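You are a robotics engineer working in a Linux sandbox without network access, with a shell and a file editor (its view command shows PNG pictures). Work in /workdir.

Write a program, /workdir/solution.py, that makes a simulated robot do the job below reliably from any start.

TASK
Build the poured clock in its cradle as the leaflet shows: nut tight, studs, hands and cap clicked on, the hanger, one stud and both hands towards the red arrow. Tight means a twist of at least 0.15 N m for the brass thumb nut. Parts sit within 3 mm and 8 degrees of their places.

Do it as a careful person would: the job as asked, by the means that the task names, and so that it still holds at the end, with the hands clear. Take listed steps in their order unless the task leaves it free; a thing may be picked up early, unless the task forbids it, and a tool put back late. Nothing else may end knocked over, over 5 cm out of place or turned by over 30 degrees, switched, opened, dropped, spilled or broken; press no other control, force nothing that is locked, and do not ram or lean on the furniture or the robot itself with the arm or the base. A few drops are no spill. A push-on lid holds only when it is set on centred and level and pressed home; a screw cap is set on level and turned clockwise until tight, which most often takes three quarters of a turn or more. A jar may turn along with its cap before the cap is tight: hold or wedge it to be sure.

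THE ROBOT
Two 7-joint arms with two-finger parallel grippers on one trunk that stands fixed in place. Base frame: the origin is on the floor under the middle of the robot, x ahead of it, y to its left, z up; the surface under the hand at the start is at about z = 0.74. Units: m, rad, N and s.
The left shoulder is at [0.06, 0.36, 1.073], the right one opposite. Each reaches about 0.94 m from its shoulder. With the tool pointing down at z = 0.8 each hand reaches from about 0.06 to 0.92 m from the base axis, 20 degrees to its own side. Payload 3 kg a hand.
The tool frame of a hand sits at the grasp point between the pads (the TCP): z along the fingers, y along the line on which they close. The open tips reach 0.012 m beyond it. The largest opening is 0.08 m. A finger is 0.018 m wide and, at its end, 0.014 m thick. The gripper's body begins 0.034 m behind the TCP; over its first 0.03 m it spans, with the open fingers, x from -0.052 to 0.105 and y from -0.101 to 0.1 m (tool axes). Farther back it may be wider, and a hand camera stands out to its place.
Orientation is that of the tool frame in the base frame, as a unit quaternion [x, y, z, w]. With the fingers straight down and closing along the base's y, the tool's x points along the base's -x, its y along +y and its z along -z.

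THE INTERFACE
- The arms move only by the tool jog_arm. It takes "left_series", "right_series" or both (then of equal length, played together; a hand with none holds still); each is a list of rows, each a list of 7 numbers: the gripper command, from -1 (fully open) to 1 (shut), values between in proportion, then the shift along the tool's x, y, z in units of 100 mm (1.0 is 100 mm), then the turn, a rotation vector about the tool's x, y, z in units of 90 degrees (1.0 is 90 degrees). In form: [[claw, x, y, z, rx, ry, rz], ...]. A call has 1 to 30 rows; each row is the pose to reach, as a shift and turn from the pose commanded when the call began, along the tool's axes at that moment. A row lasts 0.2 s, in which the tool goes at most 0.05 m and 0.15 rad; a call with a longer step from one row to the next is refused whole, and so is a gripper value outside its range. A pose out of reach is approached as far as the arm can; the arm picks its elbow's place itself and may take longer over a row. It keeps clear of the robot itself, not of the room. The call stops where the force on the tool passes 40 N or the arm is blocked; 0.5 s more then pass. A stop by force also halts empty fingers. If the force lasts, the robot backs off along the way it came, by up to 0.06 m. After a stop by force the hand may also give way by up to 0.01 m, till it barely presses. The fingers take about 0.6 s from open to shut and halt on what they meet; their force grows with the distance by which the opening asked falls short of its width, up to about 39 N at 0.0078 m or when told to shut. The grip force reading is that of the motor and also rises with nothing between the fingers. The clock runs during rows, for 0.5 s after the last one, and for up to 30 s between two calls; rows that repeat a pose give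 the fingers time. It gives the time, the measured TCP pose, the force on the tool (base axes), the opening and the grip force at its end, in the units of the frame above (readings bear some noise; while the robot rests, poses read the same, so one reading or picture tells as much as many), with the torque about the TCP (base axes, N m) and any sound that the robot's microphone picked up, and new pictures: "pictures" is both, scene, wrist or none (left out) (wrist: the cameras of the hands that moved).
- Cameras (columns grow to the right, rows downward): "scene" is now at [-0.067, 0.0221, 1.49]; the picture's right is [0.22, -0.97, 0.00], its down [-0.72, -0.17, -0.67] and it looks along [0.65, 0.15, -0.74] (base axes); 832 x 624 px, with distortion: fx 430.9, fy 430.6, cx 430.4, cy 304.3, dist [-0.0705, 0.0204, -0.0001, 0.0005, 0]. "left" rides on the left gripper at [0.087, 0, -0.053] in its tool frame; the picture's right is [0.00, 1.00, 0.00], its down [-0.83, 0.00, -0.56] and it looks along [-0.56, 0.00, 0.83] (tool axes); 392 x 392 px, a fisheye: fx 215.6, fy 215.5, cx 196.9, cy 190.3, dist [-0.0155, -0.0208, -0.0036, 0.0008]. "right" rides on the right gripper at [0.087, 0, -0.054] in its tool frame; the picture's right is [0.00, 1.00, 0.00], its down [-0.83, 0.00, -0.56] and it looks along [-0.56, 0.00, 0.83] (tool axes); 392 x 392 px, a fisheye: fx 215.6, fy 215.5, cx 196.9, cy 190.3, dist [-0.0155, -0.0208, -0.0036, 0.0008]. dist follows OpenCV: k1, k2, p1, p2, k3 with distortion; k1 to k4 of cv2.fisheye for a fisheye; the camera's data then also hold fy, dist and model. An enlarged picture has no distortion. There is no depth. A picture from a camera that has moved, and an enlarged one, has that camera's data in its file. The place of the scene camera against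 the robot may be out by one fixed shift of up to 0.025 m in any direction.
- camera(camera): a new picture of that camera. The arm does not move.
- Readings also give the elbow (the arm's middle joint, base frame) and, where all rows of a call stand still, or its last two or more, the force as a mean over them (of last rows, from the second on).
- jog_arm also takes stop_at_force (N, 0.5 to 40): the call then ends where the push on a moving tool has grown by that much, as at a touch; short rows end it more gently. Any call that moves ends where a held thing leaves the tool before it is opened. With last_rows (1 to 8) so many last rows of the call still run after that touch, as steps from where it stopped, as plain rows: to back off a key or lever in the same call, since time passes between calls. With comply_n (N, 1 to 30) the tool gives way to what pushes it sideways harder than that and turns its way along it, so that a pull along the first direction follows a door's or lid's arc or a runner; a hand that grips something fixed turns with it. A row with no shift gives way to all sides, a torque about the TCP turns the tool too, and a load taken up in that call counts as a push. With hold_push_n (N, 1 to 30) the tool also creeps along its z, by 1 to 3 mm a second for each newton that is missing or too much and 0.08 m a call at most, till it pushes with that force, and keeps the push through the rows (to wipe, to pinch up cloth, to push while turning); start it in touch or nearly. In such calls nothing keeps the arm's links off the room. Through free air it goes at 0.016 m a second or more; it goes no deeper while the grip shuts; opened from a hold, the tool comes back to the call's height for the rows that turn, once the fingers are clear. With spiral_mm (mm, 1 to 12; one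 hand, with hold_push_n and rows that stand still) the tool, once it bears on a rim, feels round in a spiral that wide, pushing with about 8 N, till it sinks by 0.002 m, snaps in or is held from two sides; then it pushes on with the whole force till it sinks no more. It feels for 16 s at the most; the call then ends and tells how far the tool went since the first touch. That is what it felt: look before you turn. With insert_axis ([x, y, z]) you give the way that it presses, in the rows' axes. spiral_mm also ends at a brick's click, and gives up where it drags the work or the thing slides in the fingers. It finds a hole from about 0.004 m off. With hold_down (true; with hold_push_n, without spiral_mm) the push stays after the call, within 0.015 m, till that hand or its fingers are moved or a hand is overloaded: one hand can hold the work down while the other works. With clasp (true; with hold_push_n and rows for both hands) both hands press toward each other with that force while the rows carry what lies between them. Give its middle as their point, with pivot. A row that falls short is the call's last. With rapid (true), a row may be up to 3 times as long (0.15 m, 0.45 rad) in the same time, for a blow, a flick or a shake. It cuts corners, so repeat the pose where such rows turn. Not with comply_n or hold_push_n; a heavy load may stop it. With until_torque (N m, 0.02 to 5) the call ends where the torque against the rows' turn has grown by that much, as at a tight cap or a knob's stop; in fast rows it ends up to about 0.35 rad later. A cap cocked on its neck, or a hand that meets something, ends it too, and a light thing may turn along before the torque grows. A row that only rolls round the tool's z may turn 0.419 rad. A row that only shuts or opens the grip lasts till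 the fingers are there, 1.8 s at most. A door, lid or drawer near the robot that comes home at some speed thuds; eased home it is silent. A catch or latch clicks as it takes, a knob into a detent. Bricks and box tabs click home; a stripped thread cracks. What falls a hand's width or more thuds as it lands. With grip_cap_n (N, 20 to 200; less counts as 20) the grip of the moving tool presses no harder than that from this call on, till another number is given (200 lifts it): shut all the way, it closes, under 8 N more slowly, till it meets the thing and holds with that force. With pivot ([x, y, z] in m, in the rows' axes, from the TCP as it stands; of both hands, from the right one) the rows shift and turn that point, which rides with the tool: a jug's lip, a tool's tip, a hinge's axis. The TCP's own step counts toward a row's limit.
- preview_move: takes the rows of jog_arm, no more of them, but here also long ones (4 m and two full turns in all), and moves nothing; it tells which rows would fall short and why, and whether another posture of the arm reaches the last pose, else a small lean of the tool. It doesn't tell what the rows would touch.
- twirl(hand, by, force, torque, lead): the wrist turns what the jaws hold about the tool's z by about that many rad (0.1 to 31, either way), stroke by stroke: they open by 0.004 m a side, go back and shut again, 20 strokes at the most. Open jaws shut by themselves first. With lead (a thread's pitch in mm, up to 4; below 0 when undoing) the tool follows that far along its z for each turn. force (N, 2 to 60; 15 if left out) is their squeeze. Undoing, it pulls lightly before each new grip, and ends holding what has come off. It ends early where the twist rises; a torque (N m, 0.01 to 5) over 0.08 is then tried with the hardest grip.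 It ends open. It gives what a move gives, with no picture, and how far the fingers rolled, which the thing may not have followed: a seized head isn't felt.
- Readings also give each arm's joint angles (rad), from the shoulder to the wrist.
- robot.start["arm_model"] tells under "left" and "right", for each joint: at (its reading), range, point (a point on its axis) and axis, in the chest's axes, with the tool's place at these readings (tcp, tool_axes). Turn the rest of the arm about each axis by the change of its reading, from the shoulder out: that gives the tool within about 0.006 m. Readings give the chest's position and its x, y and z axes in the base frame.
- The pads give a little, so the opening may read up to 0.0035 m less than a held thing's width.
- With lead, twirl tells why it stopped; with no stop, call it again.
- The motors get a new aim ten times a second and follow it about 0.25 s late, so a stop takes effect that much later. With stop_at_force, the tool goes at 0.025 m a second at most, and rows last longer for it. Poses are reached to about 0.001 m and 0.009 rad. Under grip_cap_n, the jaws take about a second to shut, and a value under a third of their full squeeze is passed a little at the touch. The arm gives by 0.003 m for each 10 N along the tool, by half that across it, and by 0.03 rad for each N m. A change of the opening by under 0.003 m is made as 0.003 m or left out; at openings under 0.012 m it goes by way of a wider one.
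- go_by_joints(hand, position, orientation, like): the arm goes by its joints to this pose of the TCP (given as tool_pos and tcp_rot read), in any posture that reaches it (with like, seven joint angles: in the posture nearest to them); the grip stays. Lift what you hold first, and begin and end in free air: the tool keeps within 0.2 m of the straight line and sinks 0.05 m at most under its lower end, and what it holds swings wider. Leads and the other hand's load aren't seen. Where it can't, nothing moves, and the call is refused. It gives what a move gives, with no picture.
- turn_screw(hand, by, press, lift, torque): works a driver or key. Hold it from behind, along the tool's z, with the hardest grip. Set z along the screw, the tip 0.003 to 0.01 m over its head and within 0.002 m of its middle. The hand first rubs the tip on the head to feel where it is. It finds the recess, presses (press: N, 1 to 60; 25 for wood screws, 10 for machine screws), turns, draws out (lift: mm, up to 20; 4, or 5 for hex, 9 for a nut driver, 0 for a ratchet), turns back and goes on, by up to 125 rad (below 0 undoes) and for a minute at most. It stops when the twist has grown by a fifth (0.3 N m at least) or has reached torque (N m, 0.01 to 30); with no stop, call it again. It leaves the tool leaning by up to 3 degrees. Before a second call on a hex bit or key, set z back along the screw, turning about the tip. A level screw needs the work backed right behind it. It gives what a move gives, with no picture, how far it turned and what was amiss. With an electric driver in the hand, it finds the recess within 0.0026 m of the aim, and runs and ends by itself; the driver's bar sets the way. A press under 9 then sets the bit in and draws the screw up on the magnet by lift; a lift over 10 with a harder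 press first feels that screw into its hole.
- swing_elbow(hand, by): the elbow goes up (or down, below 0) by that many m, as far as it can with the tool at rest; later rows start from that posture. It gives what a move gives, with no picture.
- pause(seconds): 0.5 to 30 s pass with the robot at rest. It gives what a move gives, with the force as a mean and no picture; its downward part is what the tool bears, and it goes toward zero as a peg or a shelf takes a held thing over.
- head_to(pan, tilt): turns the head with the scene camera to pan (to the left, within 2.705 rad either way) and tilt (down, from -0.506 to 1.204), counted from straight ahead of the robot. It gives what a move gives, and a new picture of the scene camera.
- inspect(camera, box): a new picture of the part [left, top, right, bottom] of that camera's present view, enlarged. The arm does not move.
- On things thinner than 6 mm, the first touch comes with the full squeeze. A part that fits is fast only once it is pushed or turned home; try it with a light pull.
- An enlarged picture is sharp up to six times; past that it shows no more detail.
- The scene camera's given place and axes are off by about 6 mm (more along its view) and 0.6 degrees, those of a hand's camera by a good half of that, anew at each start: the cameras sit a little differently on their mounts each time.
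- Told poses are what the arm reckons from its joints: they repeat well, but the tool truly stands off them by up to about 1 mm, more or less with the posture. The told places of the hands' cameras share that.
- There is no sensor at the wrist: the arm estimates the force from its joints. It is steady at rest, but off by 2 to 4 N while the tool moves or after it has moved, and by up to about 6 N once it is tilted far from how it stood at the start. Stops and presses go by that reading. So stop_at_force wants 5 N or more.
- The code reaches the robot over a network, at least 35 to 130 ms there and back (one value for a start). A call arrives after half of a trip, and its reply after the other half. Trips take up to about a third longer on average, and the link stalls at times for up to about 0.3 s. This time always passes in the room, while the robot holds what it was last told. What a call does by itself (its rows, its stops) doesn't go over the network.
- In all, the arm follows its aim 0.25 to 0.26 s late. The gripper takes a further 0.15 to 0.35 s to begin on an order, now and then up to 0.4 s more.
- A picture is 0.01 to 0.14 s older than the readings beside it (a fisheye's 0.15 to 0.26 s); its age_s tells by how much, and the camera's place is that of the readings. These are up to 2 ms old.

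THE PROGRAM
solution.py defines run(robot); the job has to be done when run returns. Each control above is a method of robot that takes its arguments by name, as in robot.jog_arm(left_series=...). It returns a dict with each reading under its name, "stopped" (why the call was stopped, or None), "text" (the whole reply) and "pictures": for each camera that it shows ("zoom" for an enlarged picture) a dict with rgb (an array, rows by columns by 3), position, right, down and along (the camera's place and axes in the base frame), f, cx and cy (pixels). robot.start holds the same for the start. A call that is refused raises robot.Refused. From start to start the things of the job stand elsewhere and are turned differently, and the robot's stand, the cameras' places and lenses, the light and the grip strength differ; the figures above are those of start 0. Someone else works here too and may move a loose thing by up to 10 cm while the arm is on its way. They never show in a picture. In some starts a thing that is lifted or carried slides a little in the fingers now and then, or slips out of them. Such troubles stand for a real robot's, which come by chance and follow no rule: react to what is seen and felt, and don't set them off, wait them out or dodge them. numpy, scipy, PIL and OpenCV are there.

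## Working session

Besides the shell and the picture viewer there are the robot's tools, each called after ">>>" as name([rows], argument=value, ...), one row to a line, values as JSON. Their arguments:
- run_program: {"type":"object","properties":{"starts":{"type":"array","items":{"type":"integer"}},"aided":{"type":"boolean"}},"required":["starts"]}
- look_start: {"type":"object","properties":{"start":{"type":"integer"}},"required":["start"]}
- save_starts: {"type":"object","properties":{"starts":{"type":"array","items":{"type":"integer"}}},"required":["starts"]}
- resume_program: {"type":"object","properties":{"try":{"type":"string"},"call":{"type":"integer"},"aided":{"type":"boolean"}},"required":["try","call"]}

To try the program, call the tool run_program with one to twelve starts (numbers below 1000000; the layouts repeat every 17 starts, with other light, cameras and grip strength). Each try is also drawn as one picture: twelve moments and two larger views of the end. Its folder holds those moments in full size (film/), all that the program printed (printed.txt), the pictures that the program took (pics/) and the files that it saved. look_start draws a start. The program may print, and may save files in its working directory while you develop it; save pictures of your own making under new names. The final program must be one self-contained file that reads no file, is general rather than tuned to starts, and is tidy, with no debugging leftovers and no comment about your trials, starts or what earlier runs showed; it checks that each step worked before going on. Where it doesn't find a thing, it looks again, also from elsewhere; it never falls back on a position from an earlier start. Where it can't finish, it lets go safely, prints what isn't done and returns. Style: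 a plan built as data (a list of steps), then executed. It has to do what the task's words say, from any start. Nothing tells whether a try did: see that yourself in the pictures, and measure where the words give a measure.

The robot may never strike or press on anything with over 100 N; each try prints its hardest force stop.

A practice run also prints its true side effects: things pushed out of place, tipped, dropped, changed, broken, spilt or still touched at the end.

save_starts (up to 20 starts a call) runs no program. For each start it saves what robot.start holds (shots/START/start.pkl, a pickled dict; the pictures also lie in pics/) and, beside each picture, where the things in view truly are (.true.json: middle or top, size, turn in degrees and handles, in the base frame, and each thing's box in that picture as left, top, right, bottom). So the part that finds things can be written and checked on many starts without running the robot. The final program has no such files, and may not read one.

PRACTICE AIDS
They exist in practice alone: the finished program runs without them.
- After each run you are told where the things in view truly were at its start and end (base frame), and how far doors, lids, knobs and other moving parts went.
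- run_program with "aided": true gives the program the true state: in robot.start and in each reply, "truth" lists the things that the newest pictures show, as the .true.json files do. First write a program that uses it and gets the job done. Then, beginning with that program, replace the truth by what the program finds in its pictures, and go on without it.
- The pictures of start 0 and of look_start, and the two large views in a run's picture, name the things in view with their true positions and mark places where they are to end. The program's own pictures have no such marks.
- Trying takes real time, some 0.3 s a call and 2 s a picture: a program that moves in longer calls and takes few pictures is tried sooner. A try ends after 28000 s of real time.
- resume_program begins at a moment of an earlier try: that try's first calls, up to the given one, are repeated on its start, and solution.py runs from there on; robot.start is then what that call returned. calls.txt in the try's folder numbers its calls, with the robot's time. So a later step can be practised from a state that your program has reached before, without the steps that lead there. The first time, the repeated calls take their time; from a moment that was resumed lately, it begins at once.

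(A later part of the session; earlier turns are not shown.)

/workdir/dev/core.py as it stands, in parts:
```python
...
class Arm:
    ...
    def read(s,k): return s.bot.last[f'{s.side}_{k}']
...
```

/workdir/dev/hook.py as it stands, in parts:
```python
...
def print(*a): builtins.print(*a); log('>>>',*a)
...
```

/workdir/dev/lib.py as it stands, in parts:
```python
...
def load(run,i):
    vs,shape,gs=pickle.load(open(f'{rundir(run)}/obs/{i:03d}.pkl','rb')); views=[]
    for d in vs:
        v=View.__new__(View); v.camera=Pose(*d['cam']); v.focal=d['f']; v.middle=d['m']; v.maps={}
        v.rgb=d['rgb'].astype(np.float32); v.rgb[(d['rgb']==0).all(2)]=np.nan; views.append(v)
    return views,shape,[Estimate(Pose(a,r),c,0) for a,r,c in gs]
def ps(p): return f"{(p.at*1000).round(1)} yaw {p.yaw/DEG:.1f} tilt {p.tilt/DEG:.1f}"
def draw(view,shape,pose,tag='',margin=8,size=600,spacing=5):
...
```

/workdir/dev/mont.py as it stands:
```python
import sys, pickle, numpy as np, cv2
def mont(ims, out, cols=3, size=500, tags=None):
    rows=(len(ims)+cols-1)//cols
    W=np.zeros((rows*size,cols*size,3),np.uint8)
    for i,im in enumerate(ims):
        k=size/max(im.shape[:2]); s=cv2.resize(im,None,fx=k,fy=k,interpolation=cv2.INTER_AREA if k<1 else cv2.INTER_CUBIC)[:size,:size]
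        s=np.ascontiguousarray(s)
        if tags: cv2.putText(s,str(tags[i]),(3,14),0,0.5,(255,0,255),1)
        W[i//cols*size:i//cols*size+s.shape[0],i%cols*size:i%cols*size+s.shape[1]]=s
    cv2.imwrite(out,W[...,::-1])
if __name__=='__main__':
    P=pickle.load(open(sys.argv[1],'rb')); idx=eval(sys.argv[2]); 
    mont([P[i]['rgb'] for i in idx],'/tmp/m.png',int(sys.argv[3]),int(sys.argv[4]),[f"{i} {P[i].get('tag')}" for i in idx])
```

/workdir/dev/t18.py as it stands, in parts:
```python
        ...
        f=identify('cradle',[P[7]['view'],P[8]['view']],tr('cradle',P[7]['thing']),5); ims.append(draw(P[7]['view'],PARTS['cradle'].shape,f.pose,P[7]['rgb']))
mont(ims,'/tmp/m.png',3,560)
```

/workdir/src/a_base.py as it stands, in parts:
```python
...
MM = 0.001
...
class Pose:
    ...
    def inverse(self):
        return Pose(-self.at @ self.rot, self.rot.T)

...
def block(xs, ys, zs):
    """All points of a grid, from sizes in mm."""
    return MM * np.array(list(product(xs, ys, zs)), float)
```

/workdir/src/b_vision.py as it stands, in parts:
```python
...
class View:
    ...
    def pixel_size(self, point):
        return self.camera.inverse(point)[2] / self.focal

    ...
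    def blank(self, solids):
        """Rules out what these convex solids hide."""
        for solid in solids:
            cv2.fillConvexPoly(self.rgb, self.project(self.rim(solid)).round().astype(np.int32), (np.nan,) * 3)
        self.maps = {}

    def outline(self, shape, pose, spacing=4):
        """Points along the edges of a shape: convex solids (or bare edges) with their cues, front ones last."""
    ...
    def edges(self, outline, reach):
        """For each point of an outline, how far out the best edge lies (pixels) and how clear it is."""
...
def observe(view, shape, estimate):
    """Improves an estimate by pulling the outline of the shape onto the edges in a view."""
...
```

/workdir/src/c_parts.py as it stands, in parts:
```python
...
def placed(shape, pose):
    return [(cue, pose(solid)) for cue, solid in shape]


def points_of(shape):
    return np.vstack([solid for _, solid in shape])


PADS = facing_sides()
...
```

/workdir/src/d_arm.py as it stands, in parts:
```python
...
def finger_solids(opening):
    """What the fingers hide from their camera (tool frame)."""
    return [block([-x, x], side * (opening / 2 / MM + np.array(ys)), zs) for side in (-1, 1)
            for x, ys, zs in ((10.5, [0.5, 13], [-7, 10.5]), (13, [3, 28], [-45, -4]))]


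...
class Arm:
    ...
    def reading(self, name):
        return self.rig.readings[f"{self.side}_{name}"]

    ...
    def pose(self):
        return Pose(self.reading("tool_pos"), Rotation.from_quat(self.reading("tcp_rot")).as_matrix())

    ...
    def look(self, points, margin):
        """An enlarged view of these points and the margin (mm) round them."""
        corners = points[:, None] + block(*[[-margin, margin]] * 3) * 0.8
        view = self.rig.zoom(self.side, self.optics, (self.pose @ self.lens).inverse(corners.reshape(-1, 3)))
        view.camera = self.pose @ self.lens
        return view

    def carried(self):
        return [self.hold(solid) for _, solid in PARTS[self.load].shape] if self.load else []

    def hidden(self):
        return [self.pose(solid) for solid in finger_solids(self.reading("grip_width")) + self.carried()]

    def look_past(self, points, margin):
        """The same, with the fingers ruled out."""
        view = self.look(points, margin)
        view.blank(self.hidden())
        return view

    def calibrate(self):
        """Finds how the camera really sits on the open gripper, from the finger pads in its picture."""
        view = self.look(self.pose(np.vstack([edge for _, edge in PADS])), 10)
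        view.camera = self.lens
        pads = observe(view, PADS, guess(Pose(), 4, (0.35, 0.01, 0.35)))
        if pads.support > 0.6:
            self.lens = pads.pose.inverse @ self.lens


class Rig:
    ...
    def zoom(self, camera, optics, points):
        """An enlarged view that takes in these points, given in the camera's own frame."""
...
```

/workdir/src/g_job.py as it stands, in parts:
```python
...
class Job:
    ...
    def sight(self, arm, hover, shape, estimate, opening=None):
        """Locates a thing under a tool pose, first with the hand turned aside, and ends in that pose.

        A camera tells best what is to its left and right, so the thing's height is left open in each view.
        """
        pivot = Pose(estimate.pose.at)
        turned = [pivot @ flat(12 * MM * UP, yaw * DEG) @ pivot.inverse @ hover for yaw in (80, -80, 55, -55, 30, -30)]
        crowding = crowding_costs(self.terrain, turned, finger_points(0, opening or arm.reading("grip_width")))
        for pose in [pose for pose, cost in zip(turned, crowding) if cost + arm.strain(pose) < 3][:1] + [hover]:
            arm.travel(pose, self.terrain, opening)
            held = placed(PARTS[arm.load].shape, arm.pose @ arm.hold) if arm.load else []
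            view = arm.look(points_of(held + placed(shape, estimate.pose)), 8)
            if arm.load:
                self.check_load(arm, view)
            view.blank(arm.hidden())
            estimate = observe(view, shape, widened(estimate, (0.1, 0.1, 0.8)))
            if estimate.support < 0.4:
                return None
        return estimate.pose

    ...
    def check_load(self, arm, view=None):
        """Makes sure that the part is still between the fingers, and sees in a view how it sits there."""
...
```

View /workdir/start0/pics/000_scene.png

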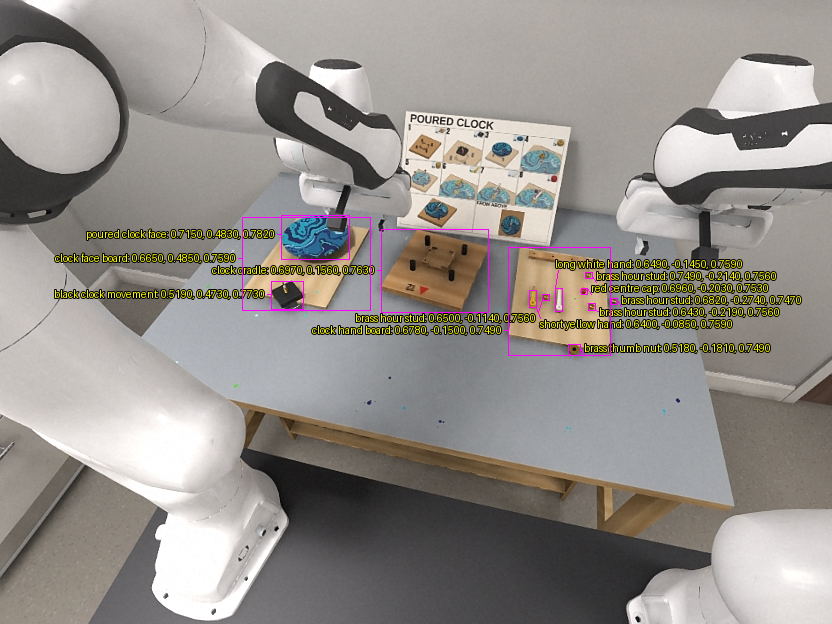

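```bash
cd /workdir; cat dev/t13.py | head -30; python3 - <<'E'
import json
for n in range(17):
    T=json.load(open(f'shots/{n}/pics/000_scene.true.json'))['things']
    print(n,' | '.join(f"{t['name'][-10:]} {[round(c*1000) for c in t['centre']]} y{t['yaw']:.0f} t{t['tilt']:.0f}" for t in T if ('stud' in t['name'] and t['tilt']>10) or 'cradle' in t['name'] or 'cap' in t['name']))
T=json.load(open(f'shots/1/pics/000_scene.true.json'))['things']
for t in T: print(t)
E
```

```text
from cal import *
import time
exec(src('e_survey.py'))
DBG=[]
KEY={'movement':'movement','face':'poured','nut':'nut','stud':'stud','yellow hand':'yellow','white hand':'white','cap':'cap'}
def origin(kind,t):
    c=np.array(t['centre']); d=level((t['yaw']+90)*DEG)
    return {'movement':c-9*MM*d-24*MM*UP,'face':c-3*MM*UP,'stud':c-1.6*MM*UP,'yellow hand':c-17.5*MM*d-2*MM*UP,'white hand':c-26.5*MM*d-2*MM*UP,'cradle':c-15*MM*d-23*MM*UP}.get(kind,c-4.5*MM*UP)
if __name__=='__main__':
  ims=[]
  for r in RUNS:
    P=load(r); T=P[4]['all']; t0=time.time(); S=Survey([View(P[5]),View(P[6])]); dt=time.time()-t0
    t=[t for t in T if 'cradle' in t['name']][0]
    out=f'{num(r)} {dt:.1f}s '
    S.cradle=(S.things['cradle']+[None])[0]
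    if S.cradle is None: print(out,'NO CRADLE'); continue
    e0=(S.cradle.at-origin('cradle',t))*1000; out+=f"cradle {e0[:2].round()} {wrap(S.cradle.yaw-(t['yaw']+90)*DEG)/DEG:.1f}"
    for kind,key in KEY.items():
        ts=[t for t in T if key in t['name']]
        out+=f' |{kind[:3]}'+('' if len(ts)==len(S.things[kind]) else f' N={len(S.things[kind])}!!!')
        for t in ts:
            if S.things[kind]:
                p=min(S.things[kind],key=lambda p:norm((p.at-origin(kind,t))[:2]-e0[:2]*MM)); e=((p.at-origin(kind,t))*1000-e0*[1,1,0]).round().astype(int)
                out+=' %d,%d,%d'%tuple(e)+(f" y{wrap(p.yaw-(t['yaw']+90)*DEG)/DEG:.0f}" if 'hand' in kind else '')
    print(out,np.array(sorted(DBG))); DBG.clear()
    im=cv2.applyColorMap(np.clip((S.ground-0.735)*8000,0,255).astype(np.uint8),cv2.COLORMAP_TURBO)[...,::-1].copy()
    for k in PARTS:
        for p in S.things[k]: cv2.circle(im,tuple(int(c) for c in cells(p.at))[::-1],int(PARTS[k].width*500),(255,255,255),2)
    ims.append(cv2.resize(im[::-1,::-1],None,fx=.4,fy=.4,interpolation=cv2.INTER_AREA))
  ims+=[0*ims[0]]*(15-len(ims))
0 ock cradle [697, 156, 763] y82 t0 | centre cap [696, -203, 753] y-131 t0
1 ock cradle [645, 154, 763] y-64 t0 |  hour stud [740, -298, 746] y28 t90 | centre cap [842, -233, 744] y88 t0
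2 ock cradle [724, 70, 763] y-105 t0 |  hour stud [803, -280, 756] y-124 t180 | centre cap [806, -340, 753] y-164 t0
3 ock cradle [678, 0, 763] y-90 t0 | centre cap [735, -320, 753] y-162 t0
4 ock cradle [694, 36, 763] y104 t0 | centre cap [686, -169, 753] y-86 t0
5 ock cradle [747, 2, 763] y0 t0
6 ock cradle [686, -70, 763] y90 t0
7 ock cradle [641, 84, 763] y-114 t0 | centre cap [634, -287, 753] y179 t0
8 ock cradle [756, 108, 763] y-14 t0 | centre cap [752, -148, 753] y152 t0
9 ock cradle [697, -54, 763] y77 t0 | centre cap [745, -337, 753] y-70 t0
10 ock cradle [638, 122, 763] y-5 t0 | centre cap [712, -209, 753] y-26 t0
11 ock cradle [649, 102, 763] y-85 t0 |  hour stud [679, -396, 746] y-4 t90 | centre cap [787, -351, 753] y172 t0
12 ock cradle [728, 0, 763] y-90 t0
13 ock cradle [693, 80, 763] y-154 t0
14 ock cradle [727, -38, 763] y79 t0
15 ock cradle [741, -81, 763] y160 t0 |  hour stud [813, -486, 747] y-30 t180 | centre cap [805, -302, 753] y-47 t0
16 ock cradle [639, 116, 763] y103 t0 | centre cap [750, -148, 753] y-75 t0
{'name': 'clock cradle', 'centre': [0.645, 0.154, 0.763], 'size': [0.2, 0.23, 0.046], 'yaw': -64.0, 'tilt': 0, 'foot_top_z': [0.74, 0.786], 'box': [362, 236, 475, 327]}
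{'name': 'black clock movement', 'centre': [0.381, 0.334, 0.764], 'size': [0.056, 0.074, 0.048], 'yaw': 19.0, 'tilt': 0, 'foot_top_z': [0.74, 0.787], 'box': [286, 348, 324, 380]}
{'name': 'poured clock face', 'centre': [0.728, 0.45, 0.782], 'size': [0.17, 0.17, 0.006], 'yaw': -90.0, 'tilt': 0, 'foot_top_z': [0.779, 0.785], 'box': [268, 212, 337, 258]}
{'name': 'brass thumb nut', 'centre': [0.571, -0.244, 0.753], 'size': [0.023, 0.023, 0.009], 'yaw': 12.0, 'tilt': 0, 'foot_top_z': [0.749, 0.758], 'box': [588, 317, 600, 328]}
{'name': 'brass hour stud', 'centre': [0.72, -0.219, 0.756], 'size': [0.013, 0.013, 0.014], 'yaw': -16.0, 'tilt': 0, 'foot_top_z': [0.749, 0.763], 'box': [574, 268, 581, 274]}
{'name': 'brass hour stud', 'centre': [0.697, -0.051, 0.756], 'size': [0.013, 0.013, 0.014], 'yaw': 0.0, 'tilt': 0, 'foot_top_z': [0.749, 0.763], 'box': [503, 267, 509, 273]}
{'name': 'brass hour stud', 'centre': [0.617, -0.249, 0.756], 'size': [0.013, 0.013, 0.014], 'yaw': 145.0, 'tilt': 0, 'foot_top_z': [0.749, 0.763], 'box': [591, 302, 598, 309]}
{'name': 'brass hour stud', 'centre': [0.74, -0.298, 0.746], 'size': [0.013, 0.013, 0.014], 'yaw': 28.0, 'tilt': 90, 'foot_top_z': [0.737, 0.755], 'box': [605, 270, 612, 275]}
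{'name': 'short yellow hand', 'centre': [0.634, -0.081, 0.759], 'size': [0.016, 0.052, 0.004], 'yaw': -92.0, 'tilt': 0, 'foot_top_z': [0.757, 0.761], 'box': [514, 282, 522, 300]}
{'name': 'long white hand', 'centre': [0.641, -0.142, 0.759], 'size': [0.016, 0.07, 0.004], 'yaw': -92.0, 'tilt': 0, 'foot_top_z': [0.757, 0.761], 'box': [541, 281, 549, 304]}
{'name': 'red centre cap', 'centre': [0.842, -0.233, 0.744], 'size': [0.013, 0.013, 0.009], 'yaw': 88.0, 'tilt': 0, 'foot_top_z': [0.74, 0.749], 'box': [574, 239, 580, 246]}
{'name': 'clock hand board', 'centre': [0.669, -0.148, 0.749], 'size': [0.22, 0.3, 0.019], 'yaw': -92.0, 'tilt': 0, 'foot_top_z': [0.74, 0.759], 'box': [493, 238, 599, 348]}
{'name': 'clock face board', 'centre': [0.678, 0.45, 0.759], 'size': [0.22, 0.3, 0.039], 'yaw': -90.0, 'tilt': 0, 'foot_top_z': [0.74, 0.779], 'box': [231, 215, 358, 310]}
```

```bash
cd /workdir; W=200 dev/lg 033_start4 | sed -n 1,140p
```

```text
=== step 3 at call 78 real 0s: nut tight, a stud hole to the arrow
 survey fac:[715 37] nut:[392 -167] stu:[664 -360],[817 -309],[705 -242],[732 -281] yel:[619 -188] whi:[621 -249] cap:[617 14],[681 -171]
 obs0 identify<measure s0.78 [396.3 -166.8 740.3] yaw 0.0 tilt 0.1 d[4.5 0.1 0.3] || nut[397, -166, 744]y65t0 yellow[640, -185, 759]y0t0
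 route 0.1s left cost 0.55 mid [0. 0. 10.] pick [396.3 -166.8 754.5] hd -60 ln 0 rl -0 place [709.3 38.5 811.6] hd -1 ln 0 rl 0
 obs2 sight<pick s0.86 [396.3 -166.2 740.3] yaw 0.0 tilt 0.1 d[0.1 0.6 0.1] || nut[397, -166, 744]y65t0 yellow[640, -185, 759]y0t0
 obs3 sight<pick s0.80 [397.2 -165.8 739.7] yaw 0.0 tilt 0.1 d[0.8 0.4 -0.6] || nut[397, -166, 744]y65t0 yellow[640, -185, 759]y0t0
97 184s lower<pick l [397.3 -166.4 762.4] hd -60 ln 0 rl 0 F[1. 0. 1.] w32.6 
98 186s lower<pick l [397.1 -166.1 755. ] hd -60 ln 0 rl 0 F[-0. 1. 1.] w32.6 
 obs4 check_load<sight s0.82 [0.1 0.2 15.5] yaw 180.0 tilt 179.6 d[-0.1 0.2 0.2]
 obs5 sight<insert s0.71 [709.8 38.4 792. ] yaw -166.4 tilt 0.0 d[0.5 -0.1 0.2] || face[710, 39, 789]y-8t0 movement[701, 37, 794]y-166t0
 obs6 check_load<sight s0.76 [0.1 0.3 15.4] yaw 180.0 tilt 179.0 d[-0. 0.1 -0.1]
 obs7 sight<insert s0.67 [710. 39.6 791. ] yaw -166.4 tilt 0.1 d[0.2 1.3 -1.1] || face[710, 39, 789]y-8t0 movement[701, 37, 794]y-166t0
105 199s insert<bring l [710.2 39.8 834.9] hd -1 ln 1 rl 0 F[0. 0. 1.] w21.4 
106 203s lower<insert l [710.4 39.6 811.4] hd -1 ln 1 rl -0 F[-0. 2. 1.] w21.4 
107 222s screw<fit_nut l [709.2 39.8 811. ] hd 177 ln -1 rl -0 F[-1. 1. 1.] w34.7 rolled 6.301 M[-0.13, -0.01, -0.08]
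108 224s lower<screw l [710. 39.9 806.5] hd 177 ln -0 rl -0 F[-1. -1. -1.] w34.7 
109 252s screw<fit_nut l [708.8 40.7 805.7] hd 176 ln -0 rl -0 F[1. 1. -1.] w34.9 rolled 6.301 M[-0.07, 0.03, -0.04]
110 253s lower<screw l [710.3 40.6 806. ] hd 176 ln -0 rl -0 F[-1. 0. 0.] w34.9 
111 282s screw<fit_nut l [708.7 40.3 806. ] hd 175 ln 0 rl 0 F[-1. 1. -2.] w34.9 rolled 6.301 M[-0.11, -0.16, -0.02]
112 283s lower<screw l [709.7 40.9 805.9] hd 175 ln 0 rl -0 F[1. 2. -0.] w34.9 
113 311s screw<fit_nut l [709.2 40.2 805.8] hd 174 ln 0 rl -0 F[0. -0. -1.] w34.9 rolled 6.301 M[0.09, -0.05, 0.02]
 obs8 read_skew<_ s0.94 [710. 40.1 785.6] yaw -166.4 tilt 0.1 d[0.8 1.6 -0.3] || face[710, 40, 789]y-11t0 nut[709, 40, 798]y129t0
 skew -24.0 (clock yaw -166.4)
124 329s lower<align_face l [710.6 40. 808. ] hd -45 ln -0 rl 0 F[-1. 1. -1.] w69.8 
125 331s lower<align_face l [710.5 39.9 803.6] hd -45 ln 0 rl 0 F[-1. 0. -0.] w69.8 TOUCH
126 335s align_face<fit_nut l [711.4 39.6 803.5] hd -7 ln 0 rl 0 F[1. 1. 4.] w69.8 
 obs10 read_skew<_ s0.95 [709.6 39. 785.7] yaw -166.4 tilt 0.0 d[0.4 0.5 -0.2] || face[709, 39, 789]y19t0 movement[701, 38, 794]y-167t0
 skew 6.0 (clock yaw -166.4)
135 347s lower<align_face l [710.1 39.3 808.6] hd -23 ln -0 rl 0 F[1. 1. 1.] w69.8 
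136 349s lower<align_face l [710.5 38.7 803.6] hd -23 ln -0 rl 0 F[-0. 1. 1.] w69.8 TOUCH
137 350s align_face<fit_nut l [711.4 38.9 803.5] hd -30 ln -0 rl -0 F[0. 1. 4.] w69.8 
 obs12 read_skew<_ s0.95 [710.2 39.7 785.5] yaw -166.4 tilt 0.0 d[1. 1.3 -0.3] || face[710, 40, 789]y15t0 nut[709, 40, 798]y130t0
 skew 1.5 (clock yaw -166.4)
 obs14 locate_nut<screw s0.72 [709.2 40.3 741.4] yaw -166.4 tilt 0.0 d[-0.1 1.9 -0.5] || cradle[694, 36, 763]y-166t0 face[710, 40, 789]y15t0
150 366s lower<screw l [709.4 39.7 814.5] hd -26 ln -0 rl 0 F[-0. 0. 1.] w32.9 
151 368s lower<screw l [709.3 39.9 806.1] hd -26 ln 0 rl 0 F[-1. -1. 1.] w32.9 
152 388s screw<fit_nut l [708.7 40.7 806.4] hd 152 ln 0 rl -0 F[0. 0. -2.] w34.7 rolled 6.301 M[0.04, -0.04, -0.03]
153 389s lower<screw l [708.7 40.7 806.4] hd 152 ln 0 rl -0 F[0. 0. -2.] w34.7 
154 418s screw<fit_nut l [707.8 40.8 805.4] hd 151 ln 0 rl 0 F[0. 1. -1.] w34.6 rolled 6.301 M[-0.07, 0.04, -0.03]
155 419s lower<screw l [708.9 40.8 806.4] hd 151 ln 0 rl 0 F[-0. -1. 0.] w34.6 
156 441s screw<fit_nut l [709.1 40.7 806.5] hd -53 ln 0 rl -0 F[-0. 1. -1.] w34.2 the twist at the wrist rose to the torque asked for rolled 0.192 M[-0.14, -0.03, -0.01]
157 442s lower<screw l [709. 39.4 806.5] hd -53 ln 0 rl -0 F[-0. 1. -1.] w34.2 
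158 454s screw<fit_nut l [708.7 39.7 806.6] hd -62 ln 0 rl -0 F[-0. -0. 1.] w33.3 the twist at the wrist rose to the torque asked for rolled 0.035 M[0.09, -0.03, -0.05]
 obs16 locate_nut<fit_nut s0.73 [708.5 40.2 739.9] yaw -166.4 tilt 0.0 d[-0.8 1.8 -2. ] || cradle[694, 36, 763]y-166t0 face[709, 39, 789]y16t0
 obs18 read_skew<_ s0.94 [708.9 39.1 785.5] yaw -166.4 tilt 0.1 d[-0.3 0.7 -0.4] || face[709, 39, 789]y16t0 nut[709, 40, 796]y107t0
 skew 2.5 (clock yaw -166.4)
=== step 4 at call 169 real 362s: stud clicked in at 12 o'clock
 survey fac:[715 39] stu:[666 -358],[819 -306],[707 -240],[699 38],[734 -280] yel:[622 -187] whi:[623 -247] cap:[618 15],[683 -170]
 obs20 identify<measure s0.88 [709.7 -238.9 755.4] yaw -0.0 tilt 0.1 d[3. 1.2 1. ] || stud[711, -239, 756]y-168t0 stud[739, -278, 756]y-159t0
 route 0.4s right cost 0.08 mid [0. 0. 9.] pick [709.7 -238.8 767.8] hd 15 ln 0 rl -0 place [640.8 18.7 806.5] hd 31 ln 0 rl 0
 obs22 sight<pick s0.93 [711. -240.5 755.5] yaw 0.0 tilt 0.1 d[1.3 -1.7 0.1] || stud[711, -239, 756]y-168t0 stud[739, -278, 756]y-159t0
 obs23 sight<pick s0.78 [710.2 -239. 755.1] yaw 0.0 tilt 0.0 d[-0.8 1.5 -0.4] || stud[711, -239, 756]y-168t0 stud[739, -278, 756]y-159t0
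184 498s lower<pick r [710.2 -239.1 777.1] hd 15 ln 0 rl 0 F[-1. 0. 1.] w23.2 
185 500s lower<pick r [710.3 -239.2 768.1] hd 15 ln 0 rl 0 F[2. 0. 1.] w23.2 
 obs24 check_load<sight s0.57 [0.1 0.2 12.9] yaw -180.0 tilt 180.0 d[-0.1 0.2 -0.2]
 obs25 sight<insert s0.81 [640.6 19.7 791.7] yaw -163.9 tilt 0.0 d[-0.1 1. -0.2] || stud[640, 19, 816]y-72t0 movement[700, 38, 794]y-165t0
 obs26 check_load<sight s0.56 [0.2 0.2 12.8] yaw -180.0 tilt 178.6 d[0.1 -0. -0.1]
 obs27 sight<insert s0.81 [640.3 20.6 791.7] yaw -163.9 tilt 0.0 d[-0.4 0.9 0. ] || stud[641, 20, 804]y-152t0 movement[700, 38, 794]y-165t0
192 513s insert<bring r [640.6 20.6 811.6] hd 31 ln 1 rl -0 F[-0. -0. 1.] w11.5 
193 515s lower<insert r [640.8 21.1 807. ] hd 31 ln 1 rl -0 F[-1. -1. 5.] w11.5 
 obs28 glance<click_on s0.68 [641.6 21.9 793.5] yaw -163.9 tilt 0.1 d[1.3 1.2 1. ] || stud[641, 21, 795]y-152t0 movement[701, 38, 794]y-166t0
202 538s lower<press l [687.1 34.5 815.9] hd -74 ln 0 rl -3 F[-1. 1. 1.] w79.9 
203 540s lower<press l [687.3 34.9 811.1] hd -74 ln -0 rl -3 F[-1. -0. 4.] w79.9 
204 541s press<click_on l [687.5 34.6 810.7] hd -74 ln -0 rl -4 F[-2. 0. 8.] w79.9 
205 542s press<click_on l [687.5 34.6 810.4] hd -74 ln -0 rl -4 F[-2. 0. 11.] w79.9 
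206 543s press<click_on l [687.5 34.5 810. ] hd -74 ln -0 rl -4 F[-2. 1. 15.] w79.9 
207 544s press<click_on l [687.4 34.2 809.4] hd -74 ln -0 rl -4 F[-3. 2. 18.] w79.9 
208 545s press<click_on l [687.5 34.3 808.8] hd -74 ln -0 rl -4 F[-5. 4. 22.] w79.9 snap
 obs29 glance<click_on s0.72 [641.2 21.7 792.2] yaw -163.9 tilt 0.1 d[0.9 1. -0.3] || stud[641, 21, 794]y-154t0 movement[701, 38, 794]y-166t0
=== step 5 at call 211 real 434s: stud clicked in at 3 o'clock
 survey fac:[716 40] stu:[670 -357],[701 39],[737 -280],[823 -306] yel:[623 -186] whi:[625 -247] cap:[619 15],[685 -170]
 obs30 identify<measure s0.86 [669.6 -356.5 755.5] yaw -0.0 tilt 0.1 d[-0.5 0.9 1.1] || stud[671, -357, 756]y-48t0 stud[739, -278, 756]y-159t0
 route 0.4s right cost 0.23 mid [2. 0. 9.] pick [670.8 -356.5 767.9] hd -0 ln -5 rl -0 place [690.5 107.6 806.7] hd 31 ln -5 rl 0
 obs32 sight<pick s0.91 [670.7 -358.4 755.5] yaw -0.0 tilt 0.2 d[1.1 -1.9 -0. ] || stud[671, -357, 756]y-48t0 stud[739, -278, 756]y-159t0
 obs33 sight<pick s0.69 [670.3 -356.8 754.5] yaw 0.0 tilt 0.1 d[-0.4 1.6 -1. ] || stud[671, -357, 756]y-48t0 stud[739, -278, 756]y-159t0
227 579s lower<pick r [671.3 -356.6 776.1] hd 0 ln -5 rl 0 F[0. 0. 1.] w22.5 
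228 581s lower<pick r [671.5 -356.6 767.7] hd 0 ln -5 rl 0 F[1. -1. 3.] w22.5 
 obs34 check_load<sight s0.62 [2.3 0.2 12.5] yaw -180.0 tilt 174.7 d[-0.1 0.2 -0.5]
 obs35 sight<insert s0.81 [690.7 108.4 791.6] yaw 106.1 tilt 0.0 d[1.2 1.4 -0.3] || stud[690, 108, 817]y63t0 nut[709, 40, 796]y106t0
 obs36 check_load<sight s0.51 [2.4 0.2 12.3] yaw -180.0 tilt 176.8 d[0.1 0.1 -0.1]
 obs37 check_load<sight s0.51 [1.7 0.2 12.7] yaw -180.0 tilt 179.2 d[-0.6 0. 0.3]
>>> stud clicked in at 3 o'clock: the stud has shifted in the fingers
237 602s lower<recover r [450.7 0.1 760.4] hd 43 ln 0 rl -0 F[1. 0. 1.] w11.5 
 survey fac:[716 40] stu:[737 -279],[701 38],[822 -306],[446 -2] yel:[623 -186] whi:[625 -247] cap:[619 15],[685 -169]
 obs38 identify<measure s0.85 [448.6 -2.3 746. ] yaw -0.0 tilt 0.1 d[2.1 -0.3 0.6] || stud[449, -1, 747]y-5t0 stud[641, 21, 794]y-154t0
 route 0.3s left cost 0.08 mid [0. 0. 9.] pick [448.6 -2.3 758.8] hd -45 ln -0 rl 0 place [689.5 107. 806.5] hd -29 ln 0 rl 0
 obs40 sight<pick s0.91 [448. -1.4 746. ] yaw 0.0 tilt 0.1 d[-0.6 0.9 -0. ] || stud[449, -1, 747]y-5t0 stud[641, 21, 794]y-154t0
 obs41 sight<pick s0.88 [448.5 -0.5 745.7] yaw 0.0 tilt 0.2 d[0.5 0.8 -0.3] || stud[449, -1, 747]y-5t0 stud[641, 21, 794]y-154t0
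259 654s lower<pick l [448.3 -0.6 766.6] hd -45 ln -0 rl 0 F[-1. 0. -1.] w22.7 
260 656s lower<pick l [447.9 -0.7 759.1] hd -45 ln -0 rl 0 F[-1. -3. 1.] w22.7 
 obs42 check_load<sight s0.63 [-0.1 0.3 13.6] yaw 180.0 tilt 179.1 d[0.1 0.3 0.1]
 obs43 sight<insert s0.81 [689.9 107.6 792.5] yaw 106.1 tilt 0.0 d[0.5 0.7 0.6] || stud[690, 107, 817]y91t1 nut[709, 40, 796]y106t0
 obs44 check_load<sight s0.60 [-0. 0.3 13.6] yaw 180.0 tilt 178.6 d[0.1 -0. -0. ]
 obs45 sight<insert s0.68 [690.5 108.6 791.9] yaw 106.1 tilt 0.0 d[0.6 1. -0.6] || stud[690, 106, 805]y12t1 nut[709, 40, 796]y106t0
267 669s insert<bring l [690.4 108. 812.9] hd -29 ln 1 rl 0 F[-1. 1. 0.] w11.5 
268 671s lower<insert l [690.9 108.1 806.8] hd -29 ln 1 rl 0 F[-0. 1. 2.] w11.5 TOUCH
 obs46 glance<click_on s0.60 [690.5 108.5 793.5] yaw 106.1 tilt 0.0 d[-0. -0.1 0.9] || stud[691, 108, 795]y11t0 nut[709, 40, 796]y106t0
277 694s lower<press r [703.5 63. 814.7] hd 16 ln -0 rl 3 F[0. 0. 2.] w79.7 
278 696s lower<press r [704. 63.2 812.5] hd 16 ln -0 rl 3 F[0. -0. 1.] w79.7 TOUCH
279 697s press<click_on r [704.5 63.6 812.1] hd 16 ln -0 rl 3 F[-0. -2. 5.] w79.7 
280 698s press<click_on r [704.9 63.4 811.9] hd 16 ln -0 rl 4 F[-1. -2. 8.] w79.9 
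281 698s press<click_on r [704.8 63.7 811.1] hd 16 ln -0 rl 4 F[-1. -1. 10.] w79.9 
282 700s press<click_on r [705. 63.8 810.9] hd 16 ln -1 rl 4 F[-3. -3. 15.] w79.7 
283 700s press<click_on r [705.2 63.6 810.7] hd 17 ln -1 rl 4 F[-4. -3. 18.] w79.7 
284 701s press<click_on r [705.4 63.6 810.6] hd 17 ln -1 rl 5 F[-3. -3. 20.] w79.7 
285 702s press<click_on r [705.2 63.3 809.6] hd 17 ln -1 rl 5 F[-4. -2. 24.] w79.9 snap
 obs47 glance<click_on s0.64 [690. 108.3 792.5] yaw 106.1 tilt 0.1 d[-0.5 -0.3 -0.1] || stud[691, 108, 794]y17t0 nut[709, 40, 796]y107t0
=== step 6 at call 288 real 578s: stud clicked in at 6 o'clock
 survey fac:[716 39] stu:[735 -279],[819 -305],[700 37] yel:[623 -186] whi:[624 -247] cap:[619 15],[684 -170]
 obs48 identify<measure s0.89 [737.6 -277.7 755.4] yaw 0.0 tilt 0.1 d[2.2 0.8 1. ] || stud[739, -278, 756]y-159t0 stud[824, -305, 756]y-143t0
 route 0.4s right cost 1.16 mid [4. 0. 10.] pick [738.8 -277.4 769.4] hd 15 ln -15 rl -0 place [778.8 58.9 808.2] hd 31 ln -15 rl 0
 obs50 sight<pick s0.90 [738.9 -279.7 755.2] yaw 0.0 tilt 0.1 d[1.4 -2. -0.2] || stud[739, -278, 756]y-159t0 stud[824, -305, 756]y-143t0
 obs51 sight<pick s0.64 [738.2 -277.9 754.6] yaw -0.0 tilt 0.0 d[-0.7 1.8 -0.6] || stud[739, -278, 756]y-159t0 stud[824, -305, 756]y-143t0
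303 737s lower<pick r [739.5 -277.6 778.1] hd 15 ln -15 rl -0 F[1. 0. 1.] w23.4 
304 739s lower<pick r [739.4 -277.7 769.7] hd 15 ln -15 rl -0 F[2. -0. 2.] w23.4 
 obs52 check_load<sight s0.63 [5.4 0.2 14.2] yaw -180.0 tilt 165.3 d[0. 0.2 -0.3]
 obs53 sight<insert s0.80 [778.2 58.1 791.7] yaw 16.1 tilt 0.0 d[0.4 -0.2 -0.2] || stud[779, 59, 817]y-109t0 nut[709, 40, 796]y107t0
 obs54 check_load<sight s0.53 [5.5 0.2 14.2] yaw -180.0 tilt 165.2 d[0. 0. -0.1]
 obs55 check_load<sight s0.53 [5.5 0.2 14.1] yaw -180.0 tilt 165.1 d[0.1 0. -0.1]
>>> stud clicked in at 6 o'clock: the stud has shifted in the fingers
313 758s lower<recover r [450.5 0.8 760.7] hd 42 ln -0 rl 0 F[-0. -1. 3.] w11.3 
 survey fac:[716 39] stu:[702 38],[822 -306],[451 4] yel:[623 -186] whi:[624 -247] cap:[619 15],[685 -170]
 obs56 identify<measure s0.91 [453.2 2.3 746.2] yaw -153.8 tilt 90.1 d[1.8 -1.7 0.8] || stud[455, 3, 747]y-143t90 stud[641, 21, 794]y-153t0
 route 1.3s none
 route 2.1s none
 route 0.5s right cost 0.01 mid [0. 0. 8.] pick [456.7 4.9 754.4] hd 37 ln 0 rl 0 place [450. 0. 756.5] hd 30 ln 0 rl 0
 obs58 sight<pick s0.84 [453.6 0.9 747.4] yaw -147.7 tilt 90.5 d[0.4 -1.4 1.2] || stud[455, 3, 747]y-143t90 stud[641, 21, 794]y-153t0
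 obs59 sight<pick s0.70 [452.5 2. 747.1] yaw -142.4 tilt 90.7 d[-1.1 1.1 -0.3] || stud[455, 3, 747]y-143t90 stud[641, 21, 794]y-153t0
335 813s lower<pick r [456.5 4.4 763.4] hd 37 ln 0 rl 0 F[1. 0. 1.] w23.2 
336 815s lower<pick r [456.3 4.7 755.6] hd 37 ln 0 rl 0 F[1. 0. 1.] w23.2 
 obs60 check_load<put_down s0.55 [4.9 0.3 8.5] yaw -0.0 tilt 89.1 d[0.3 0.3 0. ]
 obs61 check_load<put_down s0.60 [5.5 0.3 7.9] yaw -0.0 tilt 86.4 d[0.8 0.3 -0.6]
341 820s lower<put_down r [450.8 -0.5 765.2] hd 30 ln -4 rl -0 F[1. 0. 1.] w11.2 
342 822s lower<put_down r [450.5 0.6 756.9] hd 30 ln -3 rl -0 F[0. 0. 2.] w11.2 
 survey fac:[716 39] stu:[701 38],[820 -306],[446 2] yel:[623 -186] whi:[624 -247] cap:[619 15],[684 -170]
 obs62 identify<measure s0.91 [447.1 0.6 746.5] yaw -153.9 tilt 90.1 d[0.6 -1.4 1.1] || stud[449, 1, 747]y-150t90 stud[641, 21, 794]y-153t0
 route 1.3s none
 route 2.0s none
 route 0.4s right cost 0.01 mid [0. 0. 8.] pick [450.9 2.7 754.4] hd 30 ln 0 rl 0 place [450. 0. 756.5] hd 30 ln 0 rl 0
 obs64 sight<pick s0.85 [447.3 -0.2 747.2] yaw -154.3 tilt 90.5 d[0.3 -0.8 0.7] || stud[449, 1, 747]y-150t90 stud[641, 21, 794]y-153t0
```

```bash
cd /workdir; cat > /tmp/t.py <<'E'
exec(open('/workdir/dev/lib.py').read())
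ims=[]
for i,w in ((24,11.5),(26,11.5),(34,11.5),(36,11.5),(42,11.5),(44,11.5),(52,11.3),(54,11.3),(60,11.2),(4,21.4),(6,21.4)):
    views,shape,gs=load('033_start4',i); v=views[0]
    e0=observe(v,shape,gs[0]); v.blank(finger_solids(w*MM)); e=observe(v,shape,gs[0])
    o=v.outline(shape,e.pose); off,cl,vis=v.edges(o,4)
    print(i,f'{e0.support:.2f} {e.support:.2f}',ps(e0.pose),ps(e.pose),vis.sum(),len(vis),v.pixel_size(e.pose.at)/MM, np.median(abs(off[vis])))
    ims.append(draw(v,shape,e.pose,str(i),6,400))
mont(ims,'/tmp/m.png',4,400)
E
python3 /tmp/t.py
```

```text
24 0.58 0.79 [ 0.1  0.2 12.9] yaw -180.0 tilt 180.0 [ 0.1  0.2 12.8] yaw -180.0 tilt 179.9 49 94 0.12739829533562513 0.3480990885955345
26 0.56 0.84 [ 0.2  0.2 12.8] yaw -180.0 tilt 178.6 [ 0.4  0.2 12.7] yaw -180.0 tilt 178.9 59 108 0.11239345036061808 0.3932840463122631
34 0.61 0.90 [ 2.3  0.2 12.5] yaw -180.0 tilt 174.8 [ 2.4  0.2 12.4] yaw -180.0 tilt 174.6 50 95 0.12789670954595517 0.21746345895775077
36 0.52 0.73 [ 2.4  0.2 12.3] yaw -180.0 tilt 176.8 [ 2.5  0.3 12.3] yaw -180.0 tilt 176.9 61 112 0.10937451350313927 0.3010617082373775
42 0.63 0.88 [-0.1  0.3 13.6] yaw 180.0 tilt 179.1 [-0.   0.3 13.6] yaw 180.0 tilt 179.0 50 90 0.13034835415236226 0.24564032798965113
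44 0.60 0.89 [-0.   0.3 13.6] yaw 180.0 tilt 178.6 [ 0.1  0.3 13.5] yaw 180.0 tilt 178.8 59 108 0.11028468523459828 0.3141862207202519
52 0.62 0.84 [ 5.4  0.2 14.2] yaw -180.0 tilt 165.3 [ 5.5  0.1 14.2] yaw -180.0 tilt 165.2 53 93 0.131302821870158 0.20853202402431895
54 0.53 0.74 [ 5.5  0.2 14.2] yaw -180.0 tilt 165.2 [ 5.6  0.2 14.1] yaw -180.0 tilt 165.0 66 114 0.10886769657859272 0.4065290731571801
60 0.55 0.87 [4.9 0.3 8.5] yaw -0.0 tilt 89.2 [5.1 0.2 8.3] yaw -0.1 tilt 88.8 65 119 0.09742527823793128 0.494497532811195
4 0.83 0.89 [ 0.1  0.2 15.5] yaw -180.0 tilt 179.6 [ 0.1  0.2 15.5] yaw 180.0 tilt 179.6 121 156 0.1614644397569715 0.35194373672933965
6 0.76 0.83 [ 0.1  0.3 15.4] yaw 180.0 tilt 179.0 [ 0.1  0.3 15.4] yaw -180.0 tilt 179.0 138 175 0.14413242567347034 0.540467699203041
```

View /tmp/m.png

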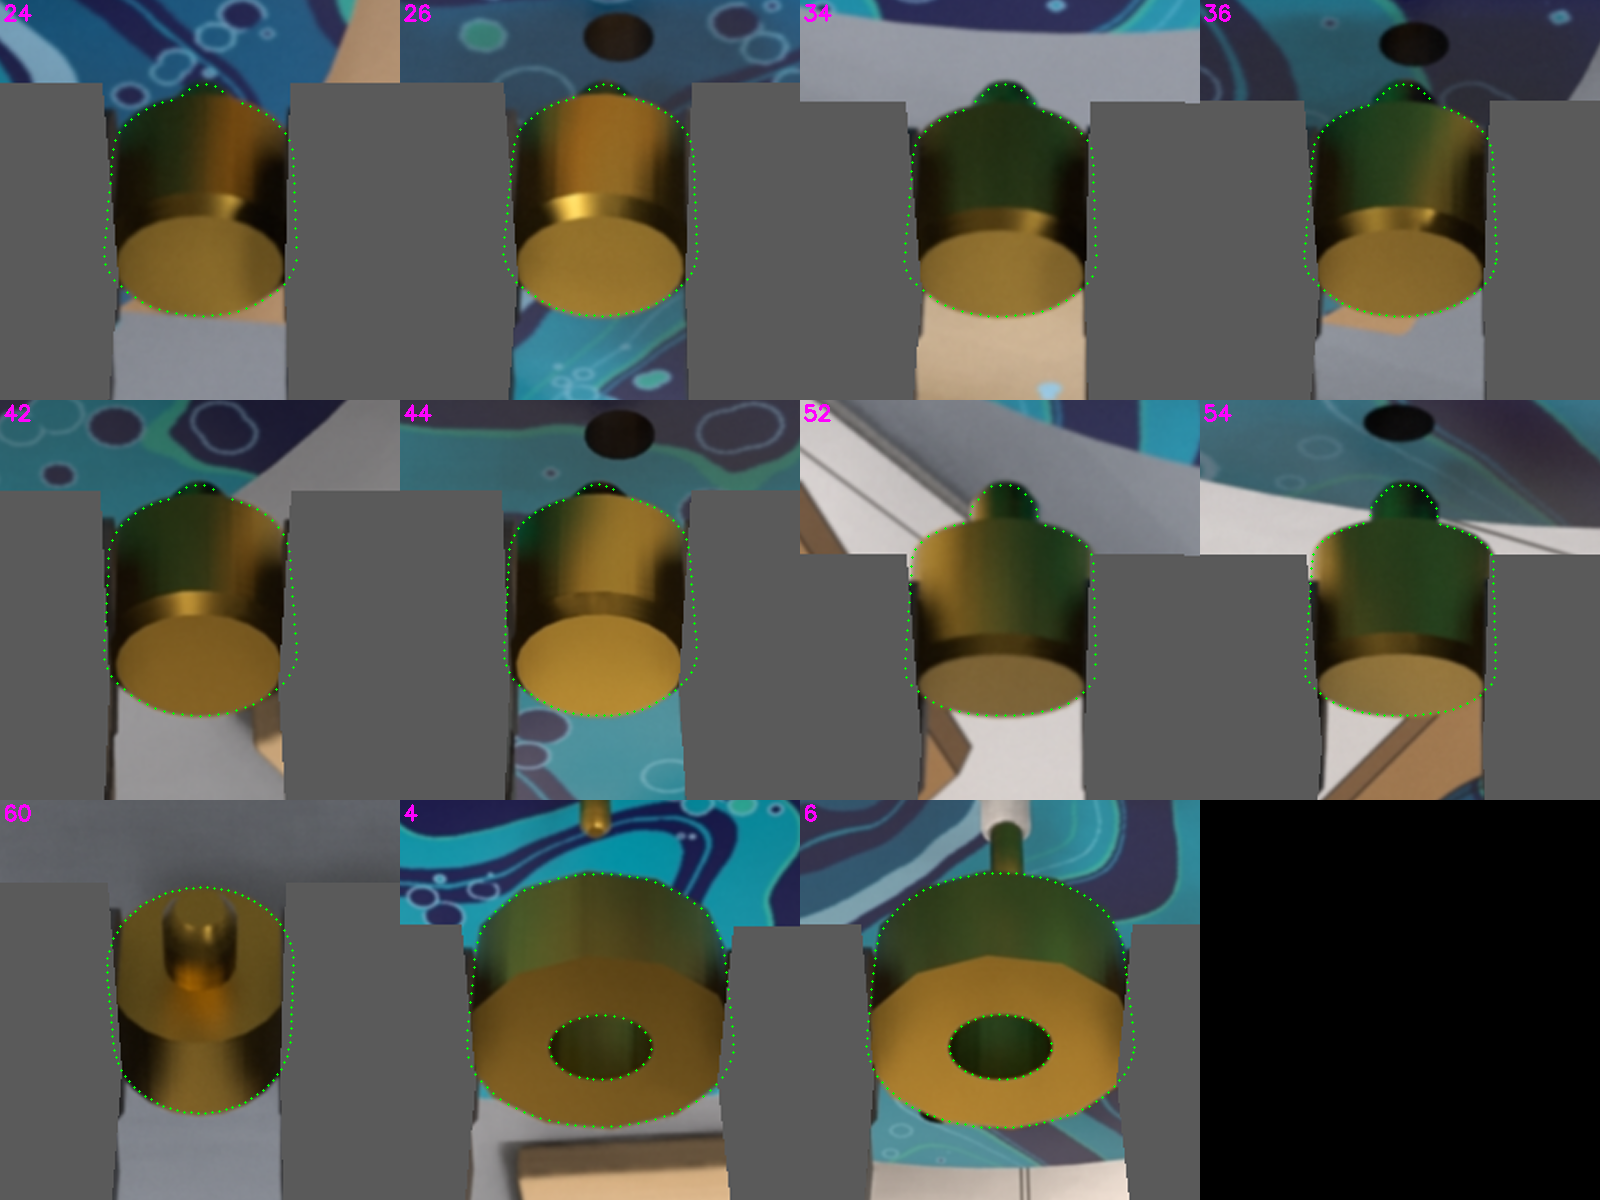

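```bash
cd /workdir; python3 - <<'E'
import re
s=open('src/g_job.py').read()
s=s.replace("""            view = arm.look(points_of(held + placed(shape, estimate.pose)), 8)
            if arm.load:
                self.check_load(arm, view)
            view.blank(arm.hidden())
""","""            view = arm.look(points_of(held + placed(shape, estimate.pose)), 8)
            if arm.load:
                self.check_load(arm, view)
                view.blank([arm.pose(solid) for solid in arm.carried()])
""")
s=s.replace("look_past(","look(")
open('src/g_job.py','w').write(s)
s=open('src/d_arm.py').read()
s=s.replace('''        """An enlarged view of these points and the margin (mm) round them."""
        corners = points[:, None] + block(*[[-margin, margin]] * 3) * 0.8
        view = self.rig.zoom(self.side, self.optics, (self.pose @ self.lens).inverse(corners.reshape(-1, 3)))
        view.camera = self.pose @ self.lens
        return view
''','''        """An enlarged view of these points and the margin (mm) round them, with the fingers ruled out."""
        corners = points[:, None] + block(*[[-margin, margin]] * 3) * 0.8
        view = self.rig.zoom(self.side, self.optics, (self.pose @ self.lens).inverse(corners.reshape(-1, 3)))
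        view.camera = self.pose @ self.lens
        view.blank([self.pose(solid) for solid in finger_solids(self.reading("grip_width"))])
        return view
''')
s=s.replace('''    def hidden(self):
        return [self.pose(solid) for solid in finger_solids(self.reading("grip_width")) + self.carried()]

    def look_past(self, points, margin):
        """The same, with the fingers ruled out."""
        view = self.look(points, margin)
        view.blank(self.hidden())
        return view

''','')
s=s.replace('''        view = self.look(self.pose(np.vstack([edge for _, edge in PADS])), 10)
        view.camera = self.lens
''','''        view = self.rig.zoom(self.side, self.optics, self.lens.inverse(padded(points_of(PADS), 10)))
        view.camera = self.lens
''')
s=s.replace('''        corners = points[:, None] + block(*[[-margin, margin]] * 3) * 0.8
        view = self.rig.zoom(self.side, self.optics, (self.pose @ self.lens).inverse(corners.reshape(-1, 3)))
''','''        view = self.rig.zoom(self.side, self.optics, (self.pose @ self.lens).inverse(padded(points, margin)))
''')
open('src/d_arm.py','w').write(s)
s=open('src/a_base.py').read()
s=s.rstrip('\n')+'''


def padded(points, margin):
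    """The points with a margin (mm) round each."""
    return (points[:, None] + block(*[[-0.8 * margin, 0.8 * margin]] * 3)).reshape(-1, 3)

'''
open('src/a_base.py','w').write(s)
E
cp runs/033_start4/state6.pkl runs/033_start4/state8.pkl; dev/mk 10 2 033_start4 8; grep -n "hidden\|look_past" src/*
```

```text
src/b_vision.py:77:        """The cue inside less the cue outside, at a row of pixels for each point. NaN where hidden."""
```

>>> resume_program(try="033_start4", call=288, aided=true)

```text
start 4: the program ran to its end; ended at 980 s after 137 calls; force stops 0; side effects: none; picture: runs/034_start4/film.png
truly, at the start (base frame, m): clock cradle middle [0.694, 0.036, 0.763], turned 104.0 degrees; black clock movement middle [0.513, 0.298, 0.773], turned 48.0 degrees; poured clock face middle [0.676, 0.331, 0.782], turned -97.0 degrees; brass thumb nut middle [0.397, -0.166, 0.744], turned -25.0 degrees; brass hour stud middle [0.739, -0.278, 0.756], turned 111.0 degrees; brass hour stud middle [0.671, -0.357, 0.756], turned -138.0 degrees; brass hour stud middle [0.824, -0.305, 0.756], turned 127.0 degrees; brass hour stud middle [0.711, -0.239, 0.756], turned 102.0 degrees; short yellow hand middle [0.64, -0.185, 0.759], turned -90.0 degrees; long white hand middle [0.649, -0.245, 0.759], turned -90.0 degrees; red centre cap middle [0.686, -0.169, 0.753], turned -86.0 degrees; clock face board middle [0.627, 0.337, 0.759], turned -97.0 degrees; clock leaflet middle [0.947, 0.043, 0.873], turned -90.0 degrees; clock hand board middle [0.678, -0.25, 0.749], turned -90.0 degrees
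truly, at the end (base frame, m): clock cradle middle [0.694, 0.036, 0.763], turned 104.0 degrees; black clock movement middle [0.701, 0.038, 0.794], turned 104.0 degrees; poured clock face middle [0.71, 0.039, 0.789], turned -75.0 degrees; brass thumb nut middle [0.71, 0.04, 0.796], turned 16.0 degrees; brass hour stud middle [0.739, -0.277, 0.756], turned 111.0 degrees; brass hour stud middle [0.692, 0.108, 0.794], turned -73.0 degrees; brass hour stud middle [0.824, -0.304, 0.756], turned 128.0 degrees; brass hour stud middle [0.641, 0.021, 0.794], turned 116.0 degrees; short yellow hand middle [0.692, 0.035, 0.805], turned 104.0 degrees; long white hand middle [0.684, 0.033, 0.811], turned 104.0 degrees; red centre cap middle [0.71, 0.04, 0.819], turned -86.0 degrees; clock face board middle [0.627, 0.337, 0.759], turned -97.0 degrees
cap clicked on: the cap is not in its place
cap clicked on: the cap is not in its place
Not done: cap clicked on
```

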